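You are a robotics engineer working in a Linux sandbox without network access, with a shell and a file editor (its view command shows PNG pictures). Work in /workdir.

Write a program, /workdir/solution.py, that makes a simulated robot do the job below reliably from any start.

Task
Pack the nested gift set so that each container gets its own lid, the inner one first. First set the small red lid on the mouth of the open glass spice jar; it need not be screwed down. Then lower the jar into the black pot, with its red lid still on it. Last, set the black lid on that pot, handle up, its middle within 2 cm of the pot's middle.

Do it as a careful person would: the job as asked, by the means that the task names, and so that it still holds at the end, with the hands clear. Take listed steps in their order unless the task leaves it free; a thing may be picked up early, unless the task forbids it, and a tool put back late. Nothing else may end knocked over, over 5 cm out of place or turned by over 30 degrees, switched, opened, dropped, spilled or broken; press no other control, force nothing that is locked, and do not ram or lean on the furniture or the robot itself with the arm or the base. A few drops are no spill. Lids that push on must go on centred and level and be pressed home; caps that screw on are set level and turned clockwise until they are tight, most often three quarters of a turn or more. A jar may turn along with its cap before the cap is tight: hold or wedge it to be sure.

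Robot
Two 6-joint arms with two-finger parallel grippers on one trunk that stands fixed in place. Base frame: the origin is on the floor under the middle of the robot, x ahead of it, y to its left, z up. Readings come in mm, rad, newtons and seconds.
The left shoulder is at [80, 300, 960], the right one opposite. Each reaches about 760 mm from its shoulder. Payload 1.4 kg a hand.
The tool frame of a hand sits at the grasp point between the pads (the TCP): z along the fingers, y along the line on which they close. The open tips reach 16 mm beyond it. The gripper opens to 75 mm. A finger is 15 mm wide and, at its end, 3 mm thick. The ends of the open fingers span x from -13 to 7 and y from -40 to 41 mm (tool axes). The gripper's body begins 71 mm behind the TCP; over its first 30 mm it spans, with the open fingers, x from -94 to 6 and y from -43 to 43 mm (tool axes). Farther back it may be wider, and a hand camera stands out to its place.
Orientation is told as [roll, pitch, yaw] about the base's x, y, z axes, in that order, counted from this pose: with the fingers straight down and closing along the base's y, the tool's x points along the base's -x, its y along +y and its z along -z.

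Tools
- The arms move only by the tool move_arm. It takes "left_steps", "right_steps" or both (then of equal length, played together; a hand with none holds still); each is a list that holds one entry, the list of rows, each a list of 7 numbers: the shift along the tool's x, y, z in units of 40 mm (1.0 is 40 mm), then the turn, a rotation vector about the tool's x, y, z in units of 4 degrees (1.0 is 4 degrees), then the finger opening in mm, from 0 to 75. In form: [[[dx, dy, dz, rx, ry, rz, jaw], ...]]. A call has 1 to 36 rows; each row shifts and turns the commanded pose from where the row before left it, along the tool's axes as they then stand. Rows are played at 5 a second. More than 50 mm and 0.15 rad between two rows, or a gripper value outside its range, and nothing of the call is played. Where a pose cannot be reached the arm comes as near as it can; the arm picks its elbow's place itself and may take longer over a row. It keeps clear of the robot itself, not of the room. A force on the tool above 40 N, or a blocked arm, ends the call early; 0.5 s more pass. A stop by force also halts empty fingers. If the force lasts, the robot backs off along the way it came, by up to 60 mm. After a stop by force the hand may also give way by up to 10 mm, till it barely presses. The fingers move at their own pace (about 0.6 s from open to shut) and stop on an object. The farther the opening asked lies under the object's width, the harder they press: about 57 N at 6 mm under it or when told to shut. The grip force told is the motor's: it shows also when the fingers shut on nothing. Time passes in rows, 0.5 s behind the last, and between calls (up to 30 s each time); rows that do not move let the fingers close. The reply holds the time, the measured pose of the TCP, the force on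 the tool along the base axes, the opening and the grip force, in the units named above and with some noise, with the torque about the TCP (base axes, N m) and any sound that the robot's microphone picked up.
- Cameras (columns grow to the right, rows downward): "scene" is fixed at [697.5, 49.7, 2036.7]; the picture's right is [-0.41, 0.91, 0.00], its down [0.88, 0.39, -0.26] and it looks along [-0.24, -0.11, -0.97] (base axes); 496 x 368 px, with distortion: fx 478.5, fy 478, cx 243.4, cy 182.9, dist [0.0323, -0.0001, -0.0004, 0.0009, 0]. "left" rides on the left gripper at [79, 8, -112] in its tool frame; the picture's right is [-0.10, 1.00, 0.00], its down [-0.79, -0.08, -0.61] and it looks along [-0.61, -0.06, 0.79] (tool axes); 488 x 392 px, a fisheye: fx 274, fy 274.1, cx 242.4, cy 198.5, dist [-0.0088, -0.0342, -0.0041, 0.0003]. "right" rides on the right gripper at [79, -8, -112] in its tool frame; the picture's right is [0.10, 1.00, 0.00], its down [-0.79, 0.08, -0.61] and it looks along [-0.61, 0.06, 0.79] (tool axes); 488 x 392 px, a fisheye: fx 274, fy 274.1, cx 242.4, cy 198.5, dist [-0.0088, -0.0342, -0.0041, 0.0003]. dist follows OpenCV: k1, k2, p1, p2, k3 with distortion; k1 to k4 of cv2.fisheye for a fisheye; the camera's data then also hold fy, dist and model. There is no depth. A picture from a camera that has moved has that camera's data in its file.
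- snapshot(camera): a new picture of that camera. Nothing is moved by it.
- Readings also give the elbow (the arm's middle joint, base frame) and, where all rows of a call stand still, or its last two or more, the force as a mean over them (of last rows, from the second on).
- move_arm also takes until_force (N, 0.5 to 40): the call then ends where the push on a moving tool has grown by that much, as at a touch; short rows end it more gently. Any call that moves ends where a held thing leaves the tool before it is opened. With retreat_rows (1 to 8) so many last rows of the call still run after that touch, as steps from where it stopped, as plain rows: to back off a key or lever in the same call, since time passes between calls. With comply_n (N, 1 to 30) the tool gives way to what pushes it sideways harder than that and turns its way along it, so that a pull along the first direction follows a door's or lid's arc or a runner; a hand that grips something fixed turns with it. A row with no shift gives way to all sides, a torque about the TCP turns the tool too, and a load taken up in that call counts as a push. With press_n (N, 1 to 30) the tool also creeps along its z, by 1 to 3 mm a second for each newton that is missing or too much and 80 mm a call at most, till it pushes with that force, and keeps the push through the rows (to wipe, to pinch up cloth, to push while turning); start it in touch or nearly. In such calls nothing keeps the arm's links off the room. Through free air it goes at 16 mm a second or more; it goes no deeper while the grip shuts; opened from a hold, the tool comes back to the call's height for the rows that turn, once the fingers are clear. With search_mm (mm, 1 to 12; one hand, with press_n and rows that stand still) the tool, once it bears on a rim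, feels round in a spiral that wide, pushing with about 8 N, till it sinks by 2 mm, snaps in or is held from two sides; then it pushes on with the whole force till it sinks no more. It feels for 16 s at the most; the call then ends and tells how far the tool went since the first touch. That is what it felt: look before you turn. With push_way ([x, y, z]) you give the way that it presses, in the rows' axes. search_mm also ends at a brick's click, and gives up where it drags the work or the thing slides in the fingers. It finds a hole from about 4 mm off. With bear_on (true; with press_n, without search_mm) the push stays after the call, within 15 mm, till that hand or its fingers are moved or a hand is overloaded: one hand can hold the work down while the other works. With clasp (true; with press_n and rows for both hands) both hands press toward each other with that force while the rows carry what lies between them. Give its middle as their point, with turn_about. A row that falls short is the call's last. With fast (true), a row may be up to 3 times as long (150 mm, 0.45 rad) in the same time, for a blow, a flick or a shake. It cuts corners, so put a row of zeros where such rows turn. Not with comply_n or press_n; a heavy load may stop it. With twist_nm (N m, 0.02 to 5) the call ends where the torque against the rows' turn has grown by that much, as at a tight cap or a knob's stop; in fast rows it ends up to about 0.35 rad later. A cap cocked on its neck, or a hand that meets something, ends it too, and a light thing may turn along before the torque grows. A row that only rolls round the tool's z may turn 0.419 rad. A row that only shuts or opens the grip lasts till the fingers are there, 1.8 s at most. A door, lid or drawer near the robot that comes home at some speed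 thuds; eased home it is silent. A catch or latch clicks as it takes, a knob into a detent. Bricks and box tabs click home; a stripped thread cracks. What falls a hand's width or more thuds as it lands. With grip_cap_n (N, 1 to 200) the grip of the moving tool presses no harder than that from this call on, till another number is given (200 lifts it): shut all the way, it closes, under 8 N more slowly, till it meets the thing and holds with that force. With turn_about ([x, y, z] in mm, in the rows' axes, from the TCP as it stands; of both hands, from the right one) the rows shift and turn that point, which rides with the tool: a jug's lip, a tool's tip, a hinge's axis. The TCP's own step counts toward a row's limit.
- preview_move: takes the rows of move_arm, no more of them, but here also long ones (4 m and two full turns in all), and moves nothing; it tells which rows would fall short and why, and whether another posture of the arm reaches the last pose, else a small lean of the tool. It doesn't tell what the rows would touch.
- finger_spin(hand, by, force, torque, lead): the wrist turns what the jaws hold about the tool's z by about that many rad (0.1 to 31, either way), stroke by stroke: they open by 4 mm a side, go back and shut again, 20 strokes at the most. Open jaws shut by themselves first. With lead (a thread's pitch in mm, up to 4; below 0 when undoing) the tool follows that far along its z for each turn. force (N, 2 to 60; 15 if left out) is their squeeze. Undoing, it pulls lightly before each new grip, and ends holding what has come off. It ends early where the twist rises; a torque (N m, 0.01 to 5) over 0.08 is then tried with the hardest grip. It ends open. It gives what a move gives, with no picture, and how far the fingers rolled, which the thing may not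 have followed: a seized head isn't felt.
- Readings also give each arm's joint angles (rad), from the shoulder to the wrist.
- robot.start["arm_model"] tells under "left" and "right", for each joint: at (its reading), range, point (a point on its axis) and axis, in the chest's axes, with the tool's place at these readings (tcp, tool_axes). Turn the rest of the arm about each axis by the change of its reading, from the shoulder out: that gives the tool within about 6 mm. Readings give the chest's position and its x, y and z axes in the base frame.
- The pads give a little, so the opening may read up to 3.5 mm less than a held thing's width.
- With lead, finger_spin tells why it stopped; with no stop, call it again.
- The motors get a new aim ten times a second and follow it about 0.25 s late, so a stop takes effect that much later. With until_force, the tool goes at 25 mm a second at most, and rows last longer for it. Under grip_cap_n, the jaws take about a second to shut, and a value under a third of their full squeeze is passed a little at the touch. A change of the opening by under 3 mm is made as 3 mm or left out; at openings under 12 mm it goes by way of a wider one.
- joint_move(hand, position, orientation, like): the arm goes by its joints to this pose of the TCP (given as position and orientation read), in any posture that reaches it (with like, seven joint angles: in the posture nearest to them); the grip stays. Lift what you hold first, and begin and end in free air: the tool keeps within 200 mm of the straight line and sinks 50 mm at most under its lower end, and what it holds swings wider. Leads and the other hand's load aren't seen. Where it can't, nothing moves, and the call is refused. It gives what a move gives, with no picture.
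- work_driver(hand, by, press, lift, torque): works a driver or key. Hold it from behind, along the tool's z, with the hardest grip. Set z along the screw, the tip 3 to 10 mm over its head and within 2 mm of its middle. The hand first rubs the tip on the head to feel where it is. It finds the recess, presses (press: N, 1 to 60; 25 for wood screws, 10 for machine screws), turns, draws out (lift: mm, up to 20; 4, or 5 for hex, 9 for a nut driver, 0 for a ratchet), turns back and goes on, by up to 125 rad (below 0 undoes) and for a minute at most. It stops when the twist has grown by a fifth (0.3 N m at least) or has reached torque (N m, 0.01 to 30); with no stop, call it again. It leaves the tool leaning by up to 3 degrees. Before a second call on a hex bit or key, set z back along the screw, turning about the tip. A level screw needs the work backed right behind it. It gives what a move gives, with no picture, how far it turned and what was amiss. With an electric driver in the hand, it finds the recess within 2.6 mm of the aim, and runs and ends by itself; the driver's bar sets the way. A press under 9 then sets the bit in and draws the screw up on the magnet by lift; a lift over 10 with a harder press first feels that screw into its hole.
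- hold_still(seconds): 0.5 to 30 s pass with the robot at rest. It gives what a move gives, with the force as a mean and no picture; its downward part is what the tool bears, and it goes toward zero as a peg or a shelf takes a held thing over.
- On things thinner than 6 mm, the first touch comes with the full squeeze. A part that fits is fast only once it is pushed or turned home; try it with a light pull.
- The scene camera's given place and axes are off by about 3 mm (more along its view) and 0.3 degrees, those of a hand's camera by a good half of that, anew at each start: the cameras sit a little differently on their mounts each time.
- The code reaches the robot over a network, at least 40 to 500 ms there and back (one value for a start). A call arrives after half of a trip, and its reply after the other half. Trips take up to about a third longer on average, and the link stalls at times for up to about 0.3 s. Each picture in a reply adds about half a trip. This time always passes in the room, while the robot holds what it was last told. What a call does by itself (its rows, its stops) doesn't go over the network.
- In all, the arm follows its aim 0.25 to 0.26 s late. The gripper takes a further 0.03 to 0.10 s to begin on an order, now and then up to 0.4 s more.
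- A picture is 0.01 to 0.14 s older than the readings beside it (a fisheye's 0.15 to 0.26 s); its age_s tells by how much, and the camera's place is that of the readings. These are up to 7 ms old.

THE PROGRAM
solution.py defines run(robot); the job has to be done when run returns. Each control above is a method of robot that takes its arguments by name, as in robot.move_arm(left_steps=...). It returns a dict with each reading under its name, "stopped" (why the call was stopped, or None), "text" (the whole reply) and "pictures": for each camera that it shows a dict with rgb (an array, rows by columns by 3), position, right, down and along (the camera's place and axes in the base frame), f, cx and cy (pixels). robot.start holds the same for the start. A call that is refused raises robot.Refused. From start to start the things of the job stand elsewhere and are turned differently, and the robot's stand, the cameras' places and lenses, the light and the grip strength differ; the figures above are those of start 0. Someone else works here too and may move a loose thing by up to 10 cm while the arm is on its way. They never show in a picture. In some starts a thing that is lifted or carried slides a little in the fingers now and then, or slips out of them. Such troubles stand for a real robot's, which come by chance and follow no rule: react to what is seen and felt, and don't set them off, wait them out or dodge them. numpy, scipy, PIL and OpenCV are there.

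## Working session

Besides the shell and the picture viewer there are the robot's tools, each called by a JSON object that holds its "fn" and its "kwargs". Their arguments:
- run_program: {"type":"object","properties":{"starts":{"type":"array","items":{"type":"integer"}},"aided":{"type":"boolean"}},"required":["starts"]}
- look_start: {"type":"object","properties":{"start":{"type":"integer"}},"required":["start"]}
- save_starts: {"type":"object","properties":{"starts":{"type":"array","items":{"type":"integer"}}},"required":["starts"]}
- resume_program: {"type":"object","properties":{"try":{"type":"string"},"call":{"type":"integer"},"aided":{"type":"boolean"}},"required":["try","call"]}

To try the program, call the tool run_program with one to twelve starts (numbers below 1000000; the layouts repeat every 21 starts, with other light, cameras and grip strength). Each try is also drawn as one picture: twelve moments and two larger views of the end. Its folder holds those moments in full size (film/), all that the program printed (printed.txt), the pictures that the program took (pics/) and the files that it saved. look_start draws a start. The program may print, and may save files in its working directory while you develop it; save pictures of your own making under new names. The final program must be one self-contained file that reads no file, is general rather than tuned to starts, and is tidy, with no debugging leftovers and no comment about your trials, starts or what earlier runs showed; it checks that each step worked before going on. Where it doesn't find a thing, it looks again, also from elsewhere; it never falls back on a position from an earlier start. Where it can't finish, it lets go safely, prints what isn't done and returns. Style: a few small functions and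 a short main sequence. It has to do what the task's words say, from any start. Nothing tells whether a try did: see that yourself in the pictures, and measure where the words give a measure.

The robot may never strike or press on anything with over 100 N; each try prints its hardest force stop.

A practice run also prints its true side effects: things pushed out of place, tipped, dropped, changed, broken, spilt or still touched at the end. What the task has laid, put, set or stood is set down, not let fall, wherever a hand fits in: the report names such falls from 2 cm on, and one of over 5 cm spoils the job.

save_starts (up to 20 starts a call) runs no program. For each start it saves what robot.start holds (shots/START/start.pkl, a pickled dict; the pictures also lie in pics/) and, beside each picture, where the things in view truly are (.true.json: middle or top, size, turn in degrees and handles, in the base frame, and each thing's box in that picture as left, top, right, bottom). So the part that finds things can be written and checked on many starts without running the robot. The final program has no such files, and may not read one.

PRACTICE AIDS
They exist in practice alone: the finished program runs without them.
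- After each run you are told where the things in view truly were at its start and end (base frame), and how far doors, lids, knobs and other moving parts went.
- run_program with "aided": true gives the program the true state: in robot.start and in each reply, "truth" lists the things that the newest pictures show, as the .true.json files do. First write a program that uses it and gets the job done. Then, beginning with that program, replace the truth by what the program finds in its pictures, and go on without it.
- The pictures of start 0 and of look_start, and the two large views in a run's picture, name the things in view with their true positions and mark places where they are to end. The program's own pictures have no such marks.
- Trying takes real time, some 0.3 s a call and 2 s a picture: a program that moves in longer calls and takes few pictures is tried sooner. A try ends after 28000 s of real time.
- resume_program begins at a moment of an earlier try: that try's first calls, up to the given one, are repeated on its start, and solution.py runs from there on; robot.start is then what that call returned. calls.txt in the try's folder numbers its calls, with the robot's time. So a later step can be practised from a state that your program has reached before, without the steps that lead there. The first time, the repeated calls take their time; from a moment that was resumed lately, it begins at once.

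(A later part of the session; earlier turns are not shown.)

```bash
cd /workdir && cat dev/main.py
```

```text
"""Pack the gift set: the red lid on the spice jar, the jar in the pot, the black lid on the pot.

Lengths are in mm. A thing's place is the middle of its bottom. A hand's aim is the position of
its TCP, its tilt (fingers forward of straight down) and its heading, both in degrees.
"""
from collections import namedtuple

import cv2
import numpy as np
from scipy.ndimage import map_coordinates
from scipy.optimize import least_squares
from scipy.spatial.transform import Rotation as Rot

COUNTER = 914.0
CLEAR = COUNTER + 225
LID_SEAT, POT_FLOOR, POT_SEAT, POT_RIM = 88.0, 6.0, 132.0, 138.0
UP = np.array([0.0, 0.0, 1.0])
FINGERS_DOWN = np.diag([-1.0, 1.0, -1.0])
GRID = np.stack(np.meshgrid(np.arange(330, 820, 5.0), np.arange(-600, 600, 5.0), COUNTER), -1).reshape(-1, 3)

# profile: (radius, height) rings; bands: the heights that have the thing's shade; span: its radius with handles;
# it is gripped at grip_height, grip_depth beyond the TCP, and is width wide there.
Thing = namedtuple("Thing", "name shade profile bands span width grip_height grip_depth")
RED_LID = Thing("the red lid", "red", ((19.5, 0), (19.5, 17), (18.5, 18)), ((0, 18),), 20, 38, 16, 5)
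JAR = Thing("the jar", "red", ((19.1, 1.7), (21.0, 3.8), (20.6, 73)), ((1, 8), (54, 72)), 22, 42, 70, 8)
POT = Thing("the pot", "dark", ((72, 0), (76, 4), (79.3, 138)), ((0, 138),), 112, 4, 136, 8)
BLACK_LID = Thing("the black lid", "dark", ((79.7, 1.4), (82.1, 19.8), (77.2, 30), (40, 40)), ((0, 33),), 83, 12, 62, 3)
Hold = namedtuple("Hold", "thing offset tilt origin heading")


class Trouble(Exception):
    """A step can't go on from here."""


def turn(vector):
    return cv2.Rodrigues(np.asarray(vector, float))[0]


def turn_between(start, end):
    return cv2.Rodrigues(end @ start.T)[0].ravel()


def ahead(heading):
    return np.array([np.cos(np.radians(heading)), np.sin(np.radians(heading)), 0])


def tool_axes(tilt, heading):
    return turn(UP * np.radians(heading)) @ turn([0, -np.radians(tilt), 0]) @ FINGERS_DOWN


def tilt_against(axes, tool):
    """The tilt of a tool with these axes, counted from the axis of a thing with those."""
    up = axes[:, 2] @ tool
    return np.degrees(np.arctan2(-up[0], -up[2]))


def apart(a, b):
    return np.linalg.norm((a - b)[..., :2], axis=-1)


def blur(image, sigma):
    return cv2.GaussianBlur(image, (0, 0), sigma)


def sample(image, px):
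    return map_coordinates(image, [px[..., 1], px[..., 0]], order=1, mode="nearest")


# ---------------------------------------------------------------- seeing

class View:
    """A picture, its camera, and maps of what is red, dark and bare counter in it."""

    def __init__(self, picture):
        rgb = picture["rgb"].astype(np.float32)
        self.p = np.array(picture["position"], float)
        self.R = Rot.from_matrix(np.array([picture[k] for k in ("right", "down", "along")]).T).as_matrix()
        self.f = np.array([picture["f"], picture.get("fy", picture["f"])])
        self.c = np.array([picture["cx"], picture["cy"]])
        self.k = np.array(picture.get("dist", np.zeros(5)), float)
        self.fisheye = picture.get("model") == "fisheye"
        self.size = np.array(rgb.shape[1::-1])
        grey, smooth = rgb.mean(2), blur(rgb, 2.5) + 4
        speckled = blur(np.abs(blur(grey, 0.8) - blur(grey, 2.5)), 4) / smooth.mean(2) > 0.035
        warm = np.log(smooth[..., 0] / smooth[..., 2])
        likely = speckled & (warm < 0.7) & (smooth.mean(2) > 70)
        stone = np.median(smooth[likely] if likely.any() else smooth.reshape(-1, 3), axis=0)
        self.red = (rgb / stone) @ np.float32([1.17, -2.0, 0.8])
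        self.light = (rgb / stone).mean(2)
        self.dark = np.clip(0.7 - self.light, 0, 0.55)
        other = (blur(self.light, 2.5) < 0.5) | (np.abs(warm - np.log(stone[0] / stone[2])) > 0.3) | (blur(self.red, 1.5) > 0.2)
        other = cv2.morphologyEx(other.astype(np.uint8), cv2.MORPH_OPEN, np.ones((5, 5), np.uint8))
        self.bare = 1 - cv2.dilate(other, np.ones((7, 7), np.uint8)).astype(np.float32)

    def bend(self, a):
        return a * np.polyval([*self.k[::-1], 1], a * a)

    def project(self, points, pose=None):
        p, R = pose or (self.p, self.R)
        q = (points - p) @ R
        if self.fisheye:
            r = np.hypot(q[..., 0], q[..., 1]) + 1e-9
            a = np.arctan2(r, q[..., 2])
            uv = q[..., :2] * (np.where(a < 1.35, self.bend(a), a) / r)[..., None]
        else:
            uv = q[..., :2] / np.maximum(q[..., 2:], 1.0)
            r2 = np.minimum((uv**2).sum(-1, keepdims=True), 2.0)
            k1, k2, p1, p2, k3 = self.k
            uv = uv * (1 + r2 * (k1 + r2 * (k2 + r2 * k3)) + 2 * (uv @ [p2, p1])[..., None]) + r2 * [p2, p1]
        return uv * self.f + self.c

    def shows(self, px):
        inside = ((px > 1) & (px < self.size - 2)).all(-1)
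        return inside & (np.linalg.norm(px - self.c, axis=-1) < 0.92 * self.f[0]) if self.fisheye else inside

    def rays(self, px):
        """The directions in which a fisheye's pixels look."""
        uv = (px - self.c) / self.f
        r = np.linalg.norm(uv, axis=-1, keepdims=True) + 1e-9
        angles = np.linspace(0, 1.35, 200)
        a = np.interp(r, self.bend(angles), angles)
        return np.concatenate([uv * np.sin(a) / r, np.cos(a)], -1) @ self.R.T


def speckle(light, bare, fine):
    g = np.log(np.maximum(light, 0) + 0.15)
    g = (blur(g, fine) - blur(g * bare, 4) / (blur(bare, 4) + 1e-3)) * bare
    return g / (np.sqrt(blur(g * g, 12)) + 0.02)


def counter_matches(view, scene, reach):
    """Spots of the counter's pattern, as the scene camera places them, and their pixels in a hand's view."""
    w, h = view.size // 2
    px = np.stack(np.meshgrid(np.arange(w), np.arange(h)), -1) * 2 + 0.5
    rays = view.rays(px)
    ground = view.p + rays * (COUNTER - view.p[2]) / np.minimum(rays[..., 2:], -1e-3)
    uv = scene.project(ground)
    known = (sample(scene.bare, uv) * scene.shows(uv) * (rays[..., 2] < -0.2)).astype(np.float32)
    expected = speckle(sample(scene.light, uv), known, 0.7)
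    seen = np.pad(speckle(sample(view.light, px), sample(view.bare, px), 1.0), reach)
    found = []
    for y in range(9, h - 9, 7):
        for x in range(14, w - 14, 10):
            patch = np.s_[y - 9:y + 10, x - 14:x + 15]
            if known[patch].mean() < 0.75:
                continue
            window = seen[y - 9:y + 10 + 2 * reach, x - 14:x + 15 + 2 * reach]
            score = cv2.matchTemplate(window, expected[patch], cv2.TM_CCOEFF_NORMED)
            _, best, _, (i, j) = cv2.minMaxLoc(score)
            if best > 0.5 and 0 < min(i, j) and max(i, j) < 2 * reach:
                sides = np.array([[score[j, i - 1], score[j - 1, i]], [score[j, i + 1], score[j + 1, i]]])
                peak = [i, j] + 0.5 * (sides[0] - sides[1]) / (sides.sum(0) - 2 * best - 1e-6)
                found.append([*ground[y, x], *(px[y, x] + 2 * (peak - reach))])
    return np.reshape(found, (-1, 5))


def consensus(error, slope, spread, tolerance):
    """The largest set of matches that one plausible change of the parameters explains."""
    rng = np.random.default_rng(0)
    best = np.zeros(len(error), bool)
    for _ in range(300):
        three = rng.choice(len(error), 3, replace=False)
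        A = slope[three].reshape(6, -1)
        change = spread @ A.T @ np.linalg.solve(A @ spread @ A.T + np.eye(6), -error[three].ravel())
        agree = np.linalg.norm(error + slope @ change, axis=1) < tolerance
        if agree.sum() > best.sum():
            best = agree
    return best


def likeness(view, thing, spots):
    """For each spot, how well the thing's shade fills the outline that it would have there, and ends at it."""
    image = np.clip(view.red / 0.45 if thing.shade == "red" else (blur(view.dark, 1) - 0.1) / 0.25, 0, 1)
    toward = (view.p - spots) * [1, 1, 0] / apart(view.p, spots)[:, None]
    frame = np.stack([toward, np.cross(UP, toward), np.broadcast_to(UP, toward.shape)], 1)
    a, radius = np.radians([-90, -65, -35, 0, 35, 65, 90]), max(thing.profile)[0]
    scores = []
    for low, high in thing.bands:
        gap = 4 + radius / 20
        lift, seen = min(gap, (high - low) / 2.5), []
        for r, lo, hi in ((radius - gap, low + lift, high - lift), (radius + gap, low - lift, high + lift)):
            ring = np.r_[np.c_[r * np.cos(a), r * np.sin(a), lo + 0 * a], np.c_[-r * np.cos(a), r * np.sin(a), hi + 0 * a],
                         [[0, r, (lo + hi) / 2], [0, -r, (lo + hi) / 2]]]
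            px = view.project(spots[:, None] + ring @ frame)
            seen.append(sample(image, px))
        scores.append((seen[0] * (1 - seen[1]) * view.shows(px)).mean(1))
    return np.prod(scores, 0) ** (1 / len(scores))


def outline(view, thing, place, axes, n=90):
    """Points of a thing, in its own frame, that lie on its outline in a view, and the outward normals in the picture."""
    body = np.array([r * ahead(a) + h * UP for r, h in thing.profile for a in range(0, 360, 9)])
    q = place + body @ axes.T - view.p
    middle = q.mean(0) / np.linalg.norm(q.mean(0))
    side = np.cross(middle, view.R[:, 1] + 0.01)
    flat = q @ np.array([side, np.cross(middle, side)]).T / np.maximum(q @ middle, 1)[:, None]
    hull = cv2.convexHull(flat.astype(np.float32), returnPoints=False)[:, 0]
    hull = np.r_[hull, hull[0]]
    along = np.r_[0, np.cumsum(np.linalg.norm(np.diff(flat[hull], axis=0), axis=1))]
    points = np.stack([np.interp(np.arange(n) * along[-1] / n, along, body[hull, k]) for k in range(3)], 1)
    px = view.project(place + points @ axes.T)
    normals = (np.roll(px, -1, 0) - np.roll(px, 1, 0)) @ [[0, -1], [1, 0]]
    normals *= np.sign(((px - px.mean(0)) * normals).sum()) / (np.linalg.norm(normals, axis=1, keepdims=True) + 1e-9)
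    keep = view.shows(px) & np.any([(low <= points[:, 2]) & (points[:, 2] <= high) for low, high in thing.bands], 0)
    return points[keep], normals[keep]


def edges(view, thing, place, axes, reach):
    """Outline points, their normals, the pixels within reach where the thing's shade falls off, and whether it does."""
    points, normals = outline(view, thing, place, axes)
    if not len(points):
        return points, normals, normals, np.zeros(0, bool)
    px, steps = view.project(place + points @ axes.T), np.arange(-reach, reach + 0.01, 0.25)
    image, rays = getattr(view, thing.shade), px[:, None] + normals[:, None] * steps[:, None]
    fall = sample(image, rays - 1.5 * normals[:, None]) - sample(image, rays + 1.5 * normals[:, None])
    peak = np.maximum(fall - 0.7 * fall.max(1, keepdims=True), 0) + 1e-9
    return points, normals, px + normals * (peak @ steps / peak.sum(1))[:, None], fall.max(1) > 0.13


def fit(views, thing, place, axes=np.eye(3), rise=0.3, lean=0.002, reaches=(12, 6, 4, 2.5, 2.5)):
    """Fit a thing's outline to the views; rise (mm) and lean (rad) tell how unsure its height and its axis are.

    Returns its place, its axes and the share of the outline that lies on an edge."""
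    def pose(x):
        return place + x[:3], turn([x[3], x[4], 0]) @ axes

    def miss(x):
        at, R = pose(x)
        return np.concatenate([((view.project(at + points @ R.T) - edge) * normals).sum(1)
                               for view, (points, normals, edge, _) in zip(views, found)])

    x, spread = np.zeros(5), np.array([10, 10, rise, lean, lean])
    for reach in reaches:
        found = [edges(view, thing, *pose(x), reach) for view in views]
        good = np.concatenate([one[3] for one in found])
        if good.sum() < 8:
            return place, axes, 0.0
        scale = reach / 5
        x = least_squares(lambda x: np.r_[scale * np.arctan(miss(x)[good] / scale), x / spread], x, x_scale=spread).x
    return *pose(x), float((good & (np.abs(miss(x)) < 1.2)).mean())


def handle_heading(views, place):
    """The direction of the black lid's handle, an arch that is lighter than the dome beside it."""
    s, headings = np.linspace(-26, 26, 14), np.arange(0, 180, 3)
    arch = np.array([[np.c_[s, side * y + 0 * s, 69 - s * s / 48] for y in (8.5, 13.5)] for side in (-1, 1)])
    points = np.array([place + arch @ turn(UP * np.radians(heading)).T for heading in headings])
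    light = sum(sample(np.log(blur(view.light, 0.7) + 0.05), view.project(points)) for view in views)
    return headings[(light[:, :, 0] - light[:, :, 1]).mean((1, 2)).argmax()]


# ---------------------------------------------------------------- moving

class Hand:
    """One arm. Its poses are true ones: the readings plus a bias that each look at the counter refines."""

    JOINTS = [0, 1, 3, 4, 5, 6]
    BIAS = np.array([0.015, 0.015, 0.02, 0.04, 0.04, 0.07, 5, 5, 5, 2, 2, 2])
    DRIFT = np.array([0.001, 0.001, 0.002, 0.004, 0.004, 0.004, 1, 1, 1, 0, 0, 0])
    SAG = np.array([0, 0.5, 0.5, 4, 4, 4]) * 1e-4

    def __init__(self, robot, side):
        self.robot, self.side = robot, side
        model, chest = robot.start["arm_model"][side], np.array(robot.start["chest position"])
        self.home, self.limits, self.pivots, self.axes = (np.array(model[k])[self.JOINTS] for k in ("at", "range", "point", "axis"))
        self.pivots, self.limits[2, 0] = self.pivots + chest, 0.42
        self.tool = chest + model["tcp"], Rot.from_matrix(np.array(model["tool_axes"]).T).as_matrix()
        self.bias, self.spread = np.zeros(12), np.diag(self.BIAS**2)
        self.jaw, self.hold, self.load = 75.0, None, 0.0
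        self.take(robot.start)
        self.rebase()
        camera = View(robot.start["pictures"][side])
        self.mount = (camera.p - self.read[0]) @ self.read[1], self.read[1].T @ camera.R

    def take(self, reply):
        self.read = (np.array(reply[self.side + "_position"]),
                     Rot.from_euler("xyz", reply[self.side + "_orientation"]).as_matrix() @ FINGERS_DOWN)
        self.joints = np.array(reply[self.side + "_joint angles"])[self.JOINTS]
        self.width = reply[self.side + "_gripper_width"]

    def rebase(self):
        """Go on from where the tool has got to."""
        p, R = self.pose()
        self.command, self.lag = self.read, np.zeros(6)
        self.aim = np.r_[p, tilt_against(np.eye(3), R), np.degrees(np.arctan2(-R[0, 1], R[1, 1]))]

    def forward(self, joints):
        """The tool's position and axes at these joint angles, and their slope."""
        shift, R, pivots, axes = np.zeros(3), np.eye(3), [], []
        for angle, pivot, axis in zip(joints - self.home, self.pivots, self.axes):
            pivots.append(R @ pivot + shift)
            axes.append(R @ axis)
            R = R @ turn(axis * angle)
            shift = pivots[-1] - R @ pivot
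        p = R @ self.tool[0] + shift
        return p, R @ self.tool[1], np.hstack([np.cross(axes, p - pivots), 200 * np.array(axes)]).T

    def inverse(self, p, R):
        """The joint readings at which the tool truly has this pose, or None."""
        goal = p - self.bias[6:9] - R @ self.bias[9:]
        joints = np.array([np.radians(self.bearing(p)), 0.7, 0.9, 0.8, np.pi / 2, 0.0])
< truncated lines 303-392 >
...    poses.append(self.forward(np.clip(joints, *self.limits.T))[:2])
        self.aim, self.aimed_axes = goal, axes
        self.play(poses, step)

    def travel(self, p, tilt, heading):
        """Take the empty hand to this aim by a way that is above everything on the counter."""
        self.lag = np.zeros(6)
        if np.linalg.norm(p - self.aim[:3]) > 1:
            self.move(np.r_[self.aim[:2], max(self.aim[2], CLEAR)], *self.aim[3:])
            self.move(np.r_[p[:2], max(p[2], CLEAR)], tilt, heading)
            self.move(p, tilt, heading)

    def correct(self, gain):
        """Add a share of what friction and sag leave between the tool and its aim to the commands to come."""
        at, axes = self.pose()
        miss = np.r_[(self.aim[:3] - at) * gain, 200 * 0.3 * turn_between(axes, self.aimed_axes)]
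        self.lag = np.clip(self.lag + np.linalg.solve(self.forward(self.joints)[2], miss), -0.12, 0.12)

    def settle(self, p, tilt, heading, step=12.0):
        self.move(p, tilt, heading, step)
        for _ in range(5):
            if np.linalg.norm(p - self.pose()[0]) < 3:
                break
            self.correct(0.6)
            self.move(p, tilt, heading, step)

    def sink(self, p, tilt, heading, step=2.0):
        """Go down to this aim in short, corrected steps, or till something bears the tool; returns the height left."""
        start, goal, heights = self.aim, np.r_[p, tilt, heading], [self.pose()[0][2]]
        while heights[-1] > p[2] + step / 2:
            down = step * len(heights)
            x, y, _, tilt, heading = start + (goal - start) * min(1, down / max(start[2] - p[2], step))
            if down > 16 and heights[-4] - heights[-1] < step / 2 or down > start[2] - p[2] + 25:
                break
            self.correct([0.6, 0.6, 0])
            self.move([x, y, start[2] - down], tilt, heading)
            heights.append(self.pose()[0][2])
        return heights[-1] - p[2]

    def bear(self, load):
        """Take up the sag that the black lid's weight brings (1), or give it back (0)."""
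        if load != self.load:
            self.load = load
            self.move(self.aim[:3], *self.aim[3:], step=4.0)

    def grip(self, jaw):
        self.jaw = jaw
        self.play([self.command], 30.0)

    def holding_at(self, place, heading):
        """The aim at which the held thing is upright at this place."""
        return place - tool_axes(self.hold.tilt, heading) @ self.hold.offset, self.hold.tilt, heading

    def held_pose(self):
        p, R = self.pose()
        return p + R @ self.hold.offset, R @ tool_axes(self.hold.tilt, self.aim[4]).T

    def release(self):
        """Open a little and back out along the fingers."""
        self.bear(0.0)
        self.hold = None
        self.grip(min(75.0, self.width + 24))
        self.move(self.aim[:3] - 45 * tool_axes(*self.aim[3:])[:, 2], *self.aim[3:], step=8.0)


class Cell:
    """The two hands, the cameras, and where the things were last seen."""

    def __init__(self, robot):
        self.robot, self.scene = robot, View(robot.start["pictures"]["scene"])
        self.left, self.right = Hand(robot, "left"), Hand(robot, "right")
        self.places, self.axes, self.views, self.pot_drawn = {}, {}, [], False

    def look(self, *cameras):
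        views = [View(self.robot.snapshot(camera=name)["pictures"][name]) for name in cameras]
        for name, view in zip(cameras, views):
            if name != "scene":
                getattr(self, name).register(view, self.scene)
        return views

    def stand_back(self, shift=0.0):
        for hand, side in ((self.right, -1), (self.left, 1)):
            hand.jaw = 75.0
            hand.travel(np.array([300, side * (300 + shift), COUNTER + 256]), 38, -side * (8 + shift / 8))

    def find(self, views, thing, spots, needed, **unsure):
        """Look for a thing at these spots; True if it is at one of them."""
        scores = sum(likeness(view, thing, spots) for view in views)
        place, axes, share = fit(views, thing, spots[scores.argmax()], reaches=(4, 3, 2.5, 2.5), **unsure)
        found = scores.max() > needed and share > 0.3
        if found:
            self.places[thing], self.axes[thing] = place, axes
        return found

    def confirm(self, views, thing, **unsure):
        """Refine a thing's place; it must be about where it was last seen."""
        place, axes, share = fit(views, thing, self.places[thing], self.axes[thing], **unsure)
        if share < 0.3 or apart(place, self.places[thing]) > 12:
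            raise Trouble(f"{thing.name} isn't where it was")
        self.places[thing], self.axes[thing] = place, axes
        return place

    def room(self, p, heading, *moved):
        """The gap between a hand that reaches low to p and the tall things other than the moved ones."""
        trail = p - np.outer(np.linspace(0, 200, 11), ahead(heading))
        return min([apart(trail, self.places[thing]).min() - thing.span - 40
                    for thing in (POT, JAR) if thing in self.places and thing not in moved], default=np.inf)


# ---------------------------------------------------------------- handling

def choose_aim(cell, hand, thing, tilt, along=None):
    """A tilt, from the given one on, and a heading to grip a thing at: clear of the others, and along a handle if it has one."""
    place = cell.places[thing]
    options = []
    for offset in range(-60, 61, 5):
        heading = hand.bearing(place) + offset
        needed = hand.least_tilt(place + UP * (thing.grip_height + 30), tilt, heading)
        skew = abs(offset) if along is None else abs((heading - along + 90) % 180 - 90) + 0.2 * abs(offset)
        crowding = max(0, 15 - cell.room(place, heading, thing, *([] if place[2] < COUNTER + 40 else [POT, JAR])))
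        options.append((skew + 2 * crowding + (needed - tilt) + 20 * max(0, needed - 66), needed, heading))
    return min(options)[1:]


def pick(cell, hand, thing, tilt, heading):
    """Grip a thing, looking again on the way to it, and lift it just off what it stands on."""
    def grasp(above):
        return cell.places[thing] + UP * (thing.grip_height + above) - thing.grip_depth * tool_axes(tilt, heading)[:, 2]

    height = max(COUNTER + 160, grasp(50)[2])
    hand.travel(np.r_[(cell.places[thing] - 90 * ahead(heading))[:2], height], 35, heading)
    cell.confirm(cell.look(hand.side), thing)
    hand.move(grasp(40) - 40 * ahead(heading), tilt, heading, 20.0)
    hand.settle(grasp(25), tilt, heading)
    cell.confirm(cell.look(hand.side), thing)
    if hand.sink(grasp(0), tilt, heading) > 6:
        raise Trouble(f"the fingers don't get round {thing.name}")
    hand.grip(0.0)
    if not thing.width - 4 < hand.width < thing.width + 14:
        raise Trouble(f"the fingers missed {thing.name}")
    place = cell.confirm(cell.look(hand.side), thing, rise=1.0)
    p, R = hand.pose()
    hand.hold = Hold(thing, (place - p) @ R, tilt_against(cell.axes[thing], R), place, heading)
    hand.bear(float(thing is BLACK_LID))
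    lift(hand, place[2] - COUNTER + 28)
    check_hold(hand, cell.look(hand.side))


def check_hold(hand, views):
    """See that the thing is still in the fingers, and how it lies in them now."""
    thing, (place, axes) = hand.hold.thing, hand.held_pose()
    spots = place - np.outer(np.arange(0, 24, 2), UP)
    place = spots[sum(likeness(view, thing, spots) for view in views).argmax()]
    place, axes, share = fit(views, thing, place, axes, rise=5, lean=0.05)
    if share < 0.3 or hand.width < thing.width - 2.5:
        raise Trouble(f"{thing.name} has slipped")
    p, R = hand.pose()
    hand.hold = hand.hold._replace(offset=(place - p) @ R, tilt=tilt_against(axes, R))


def lift(hand, height):
    """Raise the held thing, where it is, to this height over the counter."""
    hand.settle(*hand.holding_at(np.r_[hand.held_pose()[0][:2], COUNTER + height], hand.aim[4]), step=10.0)


def set_down(hand, place, heading, step=2.0):
    """Lower the held thing to a place just under it; returns how far above that it is borne."""
    return hand.sink(*hand.holding_at(place - 2 * UP, heading), step) - 2


def let_go(hand):
    """After trouble: put back what the hand still holds, and draw the hand back."""
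    if hand.hold and hand.width > 5:
        origin, heading = hand.hold.origin, hand.hold.heading
        place = hand.held_pose()[0]
        if apart(place, origin) > 20:
            height = POT_RIM + 30 if place[2] > COUNTER + 50 or apart(place, hand.hold.origin) > 300 else 50
            lift(hand, height)
            hand.move(*hand.holding_at(np.r_[origin[:2], COUNTER + height], heading), step=12.0)
        set_down(hand, origin, heading, 3.0)
    if hand.aim[2] < CLEAR and hand.aim[0] > 340:
        hand.release()
    hand.hold, hand.load = None, 0.0


# ---------------------------------------------------------------- the job

def fetch_jar(cell):
    """Stand the jar on a free spot near enough for the right hand to reach over it at a small tilt."""
    hand, jar = cell.right, cell.places[JAR]

    def cost(spot):
        way = np.linspace(jar, spot, 6)[1:]
        crowding = max(0, 30 - min(cell.room(p, hand.bearing(p), JAR) for p in way))
        crowding += max(0, 110 - apart(spot, cell.places[RED_LID])) * (cell.places[RED_LID][2] < COUNTER + 40)
        around = spot + 50 * np.array([ahead(a) for a in range(0, 360, 20)])
        return apart(spot, jar) + 10 * crowding + 300 * (1 - sample(cell.scene.bare, cell.scene.project(around)).mean())

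    spot = min((np.r_[hand.pivots[0][:2], COUNTER] + 490 * ahead(a) for a in range(-30, 31, 3)), key=cost)
    pick(cell, hand, JAR, *choose_aim(cell, hand, JAR, 35))
    hand.settle(*hand.holding_at(spot + 28 * UP, hand.bearing(spot)))
    set_down(hand, spot, hand.bearing(spot))
    hand.release()


def cap_jar(cell):
    hand = cell.right
    heading = hand.bearing(cell.places[JAR])
    tilt = hand.least_tilt(cell.places[JAR] + UP * (LID_SEAT + 45), 33, heading)
    pick(cell, hand, RED_LID, *choose_aim(cell, hand, RED_LID, tilt))
    lift(hand, LID_SEAT + 45)
    hand.move(*hand.holding_at(cell.places[JAR] + UP * (LID_SEAT + 45) - 80 * ahead(heading), heading), step=15.0)
    views = cell.look("right")
    check_hold(hand, views)
    jar = cell.confirm(views, JAR)
    for miss in (0, 1.5, -1.5, 3, -3):
        seat = jar + UP * LID_SEAT + miss * ahead(heading)
        hand.settle(*hand.holding_at(seat + 45 * UP, heading))
        views = cell.look("right")
        check_hold(hand, views)
        cell.confirm(views, JAR)
        if set_down(hand, seat, heading) < 5:
            return hand.release()
    raise Trouble("the red lid doesn't go on the jar")


def draw_pot(cell):
    """Pinch the pot's rim at its side and draw the pot a little nearer, so that the hand can reach down into it."""
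    hand, pot = cell.right, cell.places[POT]
    way = ahead(hand.bearing(pot)) * min(42, hand.distance(pot) - 545)
    heading = hand.bearing(pot)
    side = 79 * ahead(heading - 90) + UP * POT.grip_height
    tilt = hand.least_tilt(pot + side + 25 * UP, 35, heading)
    side -= POT.grip_depth * tool_axes(tilt, heading)[:, 2]
    hand.jaw = 35.0
    hand.travel(pot + side + 60 * UP - 60 * ahead(heading), tilt, heading)
    pot = cell.confirm(cell.look("scene", "left", "right"), POT)
    hand.settle(pot + side + 25 * UP, tilt, heading)
    if hand.sink(pot + side, tilt, heading) > 6:
        raise Trouble("the fingers don't get round the pot's rim")
    hand.grip(0.0)
    cell.pot_drawn = True
    hand.settle(hand.aim[:3] - way, tilt, heading, step=3.0)
    hand.release()


def pack_jar(cell):
    hand = cell.right
    heading = hand.bearing(cell.places[POT])
    beyond = 18 * ahead(heading)
    tilt = hand.least_tilt(cell.places[POT] + beyond + UP * (POT_FLOOR + JAR.grip_height + 6) - 6 * ahead(heading), 33, heading)
    pick(cell, hand, JAR, *choose_aim(cell, hand, JAR, tilt))
    lift(hand, POT_RIM + 25)
    hand.settle(*hand.holding_at(cell.places[POT] + UP * (POT_RIM + 25) - 25 * ahead(heading), heading))
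    *others, own = cell.look("scene", "left", "right")
    check_hold(hand, [own])
    floor = cell.confirm(others, POT) + beyond + UP * POT_FLOOR
    if hand.sink(*hand.holding_at(floor + 20 * UP, heading), step=5.0) > 10 or set_down(hand, floor, heading) > 12:
        raise Trouble("the jar doesn't get down into the pot")
    hand.release()


def cover_pot(cell):
    hand = cell.left
    heading = hand.bearing(cell.places[POT])
    tilt = hand.least_tilt(cell.places[POT] + UP * (POT_SEAT + BLACK_LID.grip_height + 25), 35, heading)
    along = handle_heading(cell.views, cell.places[BLACK_LID])
    pick(cell, hand, BLACK_LID, *choose_aim(cell, hand, BLACK_LID, tilt, along))
    lift(hand, POT_RIM + 35)
    hand.settle(*hand.holding_at(cell.places[POT] + UP * (POT_RIM + 35), heading))
    views = cell.look("scene", "right")
    check_hold(hand, views)
    seat = cell.places[POT] + UP * POT_SEAT
    cell.confirm(views, POT)
    set_down(hand, seat, heading)
    hand.release()


def next_step(cell, shift):
    """Survey the counter with both hands drawn back; returns the step that is due, or None when the job is done."""
    cell.stand_back(shift)
    views = cell.views = cell.look("scene", "left", "right")
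    cell.scene, cell.places = views[0], {}
    if not cell.find(views, POT, GRID, 1.0):
        raise Trouble("the pot isn't to be seen")
    pot = cell.places[POT]
    if not cell.find(views, BLACK_LID, GRID[apart(GRID, pot) > 140], 1.2):
        if not cell.find(views, BLACK_LID, GRID[apart(GRID, pot) < 60] + UP * POT_SEAT, 0.5, rise=10, lean=0.15):
            raise Trouble("the black lid isn't to be seen")
        cover = cell.places[BLACK_LID]
        return None if apart(cover, pot) < 12 and abs(cover[2] - COUNTER - POT_SEAT) < 8 else cover_pot
    outside = GRID[apart(GRID, pot) > 90]
    if not cell.find(views, RED_LID, np.r_[outside, GRID + UP * (LID_SEAT + 2)], 0.6, rise=5, lean=0.1):
        raise Trouble("the red lid isn't to be seen")
    lid = cell.places[RED_LID]
    if apart(lid, pot) < 75:
        return cover_pot
    on_jar = lid[2] > COUNTER + 40
    if not cell.find(views[1:], JAR, outside[(apart(outside, lid) < 30) == on_jar], 0.25):
        raise Trouble("the jar isn't to be seen")
    if not on_jar or lid[2] > COUNTER + LID_SEAT + 5:
        return fetch_jar if cell.right.distance(cell.places[JAR]) > 525 and not on_jar else cap_jar
    return draw_pot if cell.right.distance(pot) > 570 and not cell.pot_drawn else pack_jar


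def run(robot):
    cell, shift = Cell(robot), 0.0
    for _ in range(9):
        try:
            step = next_step(cell, shift)
            if step is None:
                return
            step(cell)
        except Trouble as trouble:
            print(f"Trying again: {trouble}.")
            for hand in (cell.right, cell.left):
                let_go(hand)
    cell.stand_back()
    print("Not done")
```

```bash
cd /workdir && cat dev/rec.py; cat dev/nt.sh; ls runs
```

```text
import pickle, traceback, time
LOG, NOTES, TRUTH = [], [], {}
np.set_printoptions(precision=1, suppress=True, linewidth=200)
TN = {RED_LID: "lid", JAR: "paprika jar", POT: "black pot", BLACK_LID: "black pot lid"}
class Recorder:
    def __init__(self, robot):
        self._r = robot; self.start = robot.start; self.Refused = robot.Refused
        TRUTH.update({t["name"]: t for t in robot.start.get("truth", [])})
        LOG.append(("start", robot.start))
    def __getattr__(self, name):
        f = getattr(self._r, name)
        def call(**kw):
            rep = f(**kw)
            LOG.append(("snap" if name == "snapshot" else name, rep))
            TRUTH.update({t["name"]: dict(t, _call=len(LOG) - 1) for t in rep.get("truth", [])})
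            for s in ("left", "right"):
                if name == "move_arm" and s + "_steps" in kw and kw[s + "_steps"][0][-1][6] == 0 and rep[s + "_gripper_force"] < 20: note("RELAXED", s, rep[s + "_gripper_width"], rep[s + "_gripper_force"])
            if rep.get("stopped") or "out of reach" in rep.get("text", ""): note("STOP", rep["stopped"], rep["text"][:300].replace("\n", " | "))
            return rep
        return call
def note(*a):
    NOTES.append(f"[{len(LOG)-1}] " + " ".join(f"{x:.2f}" if isinstance(x, float) else str(x) for x in a))
def tplace(thing):
    t = TRUTH.get(TN[thing])
    return None if t is None else np.array(t["centre"])
def wrap(owner, name, after=None, before=None):
    f = owner[name] if isinstance(owner, dict) else getattr(owner, name)
    def g(*a, **k):
        if before: before(*a, **k)
        r = f(*a, **k)
        if after: after(r, *a, **k)
        return r
    g.__name__ = name
    owner.__setitem__(name, g) if isinstance(owner, dict) else setattr(owner, name, g)
G = globals(); FITS = []
def _fit(r, views, thing, place, axes=np.eye(3), **k):
    t = tplace(thing) if TRUTH.get(TN[thing], {}).get('_call', -9) >= len(LOG) - 3 else None
    FITS.append((len(LOG) - 1, thing.name, [(v.call, v.p, v.R) for v in views], place, axes, k, r, TRUTH.get(TN[thing])))
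    note("  fit", thing.name, len(views), r[0], "moved", r[0] - place, "lean", np.degrees(r[1][:2, 2]), "q", r[2], *(["| err", r[0] + r[1][:, 2] * {RED_LID: 9, JAR: 50, POT: 69, BLACK_LID: 35}[thing] - t, "tilt", TRUTH[TN[thing]]["tilt"]] if t is not None else []))
wrap(G, "fit", _fit)
wrap(View, "__init__", lambda r, v, pic: setattr(v, "call", len(LOG) - 1))
_lk = {}
def _like(r, view, thing, spots): _lk.setdefault(thing, []).append(r)
wrap(G, "likeness", _like)
def _find(r, cell, views, thing, spots, needed, **k):
    s = np.array(_lk.pop(thing)); t = s.sum(0); i = t.argmax(); far = np.linalg.norm(spots - spots[i], axis=1) > 45
    note("  find", thing.name, r, (s[:, i] * 100).astype(int), "next", float(t[far].max()) if far.any() else 0)
wrap(Cell, "find", _find, lambda *a, **k: _lk.clear())
def _reg0(h, view, scene): h._p0 = h.pose(); h._b0 = h.bias
wrap(Hand, "register", lambda r, h, v, s: note("  look", h.side, "MISS" if h.bias is h._b0 else "", h.pose()[0] - h._p0[0], np.degrees(turn_between(h._p0[1], h.pose()[1]))), _reg0)
def _st(tag):
    return lambda r, h, p, *a, **k: note(" ", tag, h.side, np.array(p), np.array(a[:2]), "miss", h.pose()[0] - p, np.degrees(turn_between(h.aimed_axes, h.pose()[1])), "tilt", float(np.degrees(np.arccos(-h.aimed_axes[2, 2]))), "lag", h.lag * 1000, "" if r is None else float(r))
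wrap(Hand, "settle", _st("settle")); wrap(Hand, "sink", _st("sink"))
wrap(Hand, "grip", lambda r, h, j: note("  grip", h.side, float(j), "->", h.width))
wrap(G, "check_hold", lambda r, h, *a: note("  hold", h._h0.offset, "->", h.hold.offset, float(h._h0.tilt), "->", float(h.hold.tilt), "w", h.width), lambda h, *a: setattr(h, "_h0", h.hold))
wrap(G, "choose_aim", lambda r, c, h, th, *a: note("  aim", th.name, np.array(r), "bearing", float(h.bearing(c.places[th])), a, TRUTH.get(TN[th], {}).get("yaw")))
for _n in ("fetch_jar", "cap_jar", "draw_pot", "pack_jar", "cover_pot", "next_step", "let_go"):
    wrap(G, _n, before=lambda *a, _n=_n: note("==", _n))
wrap(Trouble, "__init__", before=lambda s, *a: note("TROUBLE", *a))
_run = run
def run(robot):
    t0 = time.process_time()
    try:
        _run(Recorder(robot))
    except Exception:
        note(traceback.format_exc()); raise
    finally:
        note("cpu", time.process_time() - t0)
        pickle.dump((LOG, FITS), open("log.pkl", "wb"))
        open("notes.txt", "w").write("\n".join(NOTES) + "\n")
#!/bin/sh
# compact notes: drop surveys' routine lines
cut -c1-200 runs/$1/notes.txt | awk '/== next_step/{s=1;n++} /== [fcdpl]/{s=0} {if(!s || n==1 && !/look/ || /TROUBLE|STOP|False|Trace|Error/) print}' | grep -v "look [a-z]*  \[" | sed -E 's/ +/ /g; s/\[ /[/g; s/ \]/]/g; s/ lag \[[^]]*\]//; s/ lean \[-?0\. -?0\.\]//'
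003_start0
004_start0
005_start21
005_start4
006_start7
007_start13
008_start13
009_start7
010_start42
010_start43
010_start44
010_start45
010_start47
010_start48
010_start52
010_start53
010_start55
010_start56
010_start58
010_start61
011_start4
012_start25
013_start11
013_start13
013_start19
```

```bash
cd /workdir && sed -n 295,400p dev/main.py
```

```text
        p = R @ self.tool[0] + shift
        return p, R @ self.tool[1], np.hstack([np.cross(axes, p - pivots), 200 * np.array(axes)]).T

    def inverse(self, p, R):
        """The joint readings at which the tool truly has this pose, or None."""
        goal = p - self.bias[6:9] - R @ self.bias[9:]
        joints = np.array([np.radians(self.bearing(p)), 0.7, 0.9, 0.8, np.pi / 2, 0.0])
        low, high = self.limits.T + [[0.02], [-0.02]]
        low[2] += 0.18
        for _ in range(15):
            at, axes, slope = self.forward(joints + self.bias[:6])
            miss = np.r_[goal - at, 200 * turn_between(axes, R)]
            if np.linalg.norm(miss) < 0.1:
                return joints
            step = np.linalg.solve(slope.T @ slope + 20 * np.eye(6), slope.T @ miss)
            joints = np.clip(joints + np.clip(step, -0.4, 0.4), low, high)
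        return None

    def least_tilt(self, p, tilt, heading):
        """The least tilt, from this one on, at which the arm reaches p; 90 if there is none."""
        if self.inverse(p, tool_axes(tilt, heading)) is not None:
            return tilt
        high = 90.0
        while high - tilt > 0.7:
            middle = (tilt + high) / 2
            tilt, high = (middle, high) if self.inverse(p, tool_axes(middle, heading)) is None else (tilt, middle)
        return high

    def bearing(self, p):
        return np.degrees(np.arctan2(p[1] - self.pivots[0][1], p[0] - self.pivots[0][0]))

    def distance(self, p):
        return apart(p, self.pivots[0])

    def pose(self, bias=None):
        bias = self.bias if bias is None else bias
        p0, R0, _ = self.forward(self.joints)
        p1, R1, _ = self.forward(self.joints + bias[:6])
        R = R1 @ R0.T @ self.read[1]
        return self.read[0] + p1 - p0 + bias[6:9] + R @ bias[9:], R

    def camera(self, bias=None):
        p, R = self.pose(bias)
        return p + R @ self.mount[0], R @ self.mount[1]

    def register(self, view, scene):
        """Correct the bias by matching the counter's pattern in a view of this hand's, and place the view by it."""
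        def error(bias):
            return view.project(found[:, :3], self.camera(bias)) - found[:, 3:]

        bias = before = self.bias
        self.spread = self.spread + np.diag(self.DRIFT**2)
        weight = np.linalg.cholesky(np.linalg.inv(self.spread)).T
        for reach, tolerance in ((26, 4.0), (6, 2.0), (3, 1.3))[0 if self.spread[5, 5] > 0.02**2 else 1:]:
            view.p, view.R = self.camera(bias)
            found = counter_matches(view, scene, reach)
            if len(found) < 12:
                break
            slope = np.stack([(error(bias + d) - error(bias)) / d.sum() for d in np.diag(self.BIAS / 100)], -1)
            agree = consensus(error(bias), slope, self.spread, tolerance)
            if agree.sum() < max(12, 0.3 * len(found)):
                break
            found = found[agree]
            solved = least_squares(lambda x: np.r_[error(x).ravel(), weight @ (x - before)], bias, x_scale=self.BIAS)
            bias = solved.x
        else:
            self.bias, self.spread = bias, np.linalg.inv(solved.jac.T @ solved.jac)
        view.p, view.R = self.camera()

    def play(self, poses, step):
        """Command these poses, in the readings' terms, by rows of at most step mm."""
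        rows, (p0, R0) = [], self.command
        for p1, R1 in poses:
            spin = R0.T @ turn_between(R0, R1)
            n = int(max(np.linalg.norm(p1 - p0) / step, np.linalg.norm(spin) / min(0.12, step / 200))) + 1
            for i in range(n):
                shift = (p1 - p0) @ R0 @ turn(spin * i / n)
                rows.append([*(shift / n / 40).tolist(), *(np.degrees(spin) / n / 4).tolist(), float(self.jaw)])
            p0, R0 = p1, R1
        self.command = p0, R0
        for first in range(0, len(rows), 36):
            reply = self.robot.move_arm(**{self.side + "_steps": [rows[first:first + 36]]})
            self.take(reply)
            if reply["stopped"] or "out of reach" in reply["text"]:
                self.rebase()
                raise Trouble(f"the {self.side} arm stopped short: {reply['stopped'] or 'out of reach'}")

    def move(self, p, tilt, heading, step=30.0):
        """Go straight to this aim, tilting more wherever the arm would not reach otherwise."""
        goal, poses = np.r_[p, tilt, heading], []
        for *at, tilt, heading in np.linspace(self.aim, goal, int(np.linalg.norm(goal - self.aim) / 29) + 2)[1:]:
            axes = tool_axes(self.least_tilt(np.array(at), tilt, heading), heading)
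            joints = self.inverse(np.array(at), axes)
            if joints is None:
                raise Trouble(f"the {self.side} arm doesn't reach that far")
            joints = joints + self.lag + self.load * self.SAG * self.forward(joints)[2][2]
            poses.append(self.forward(np.clip(joints, *self.limits.T))[:2])
        self.aim, self.aimed_axes = goal, axes
        self.play(poses, step)

    def travel(self, p, tilt, heading):
        """Take the empty hand to this aim by a way that is above everything on the counter."""
        self.lag = np.zeros(6)
        if np.linalg.norm(p - self.aim[:3]) > 1:
            self.move(np.r_[self.aim[:2], max(self.aim[2], CLEAR)], *self.aim[3:])
            self.move(np.r_[p[:2], max(p[2], CLEAR)], tilt, heading)
```

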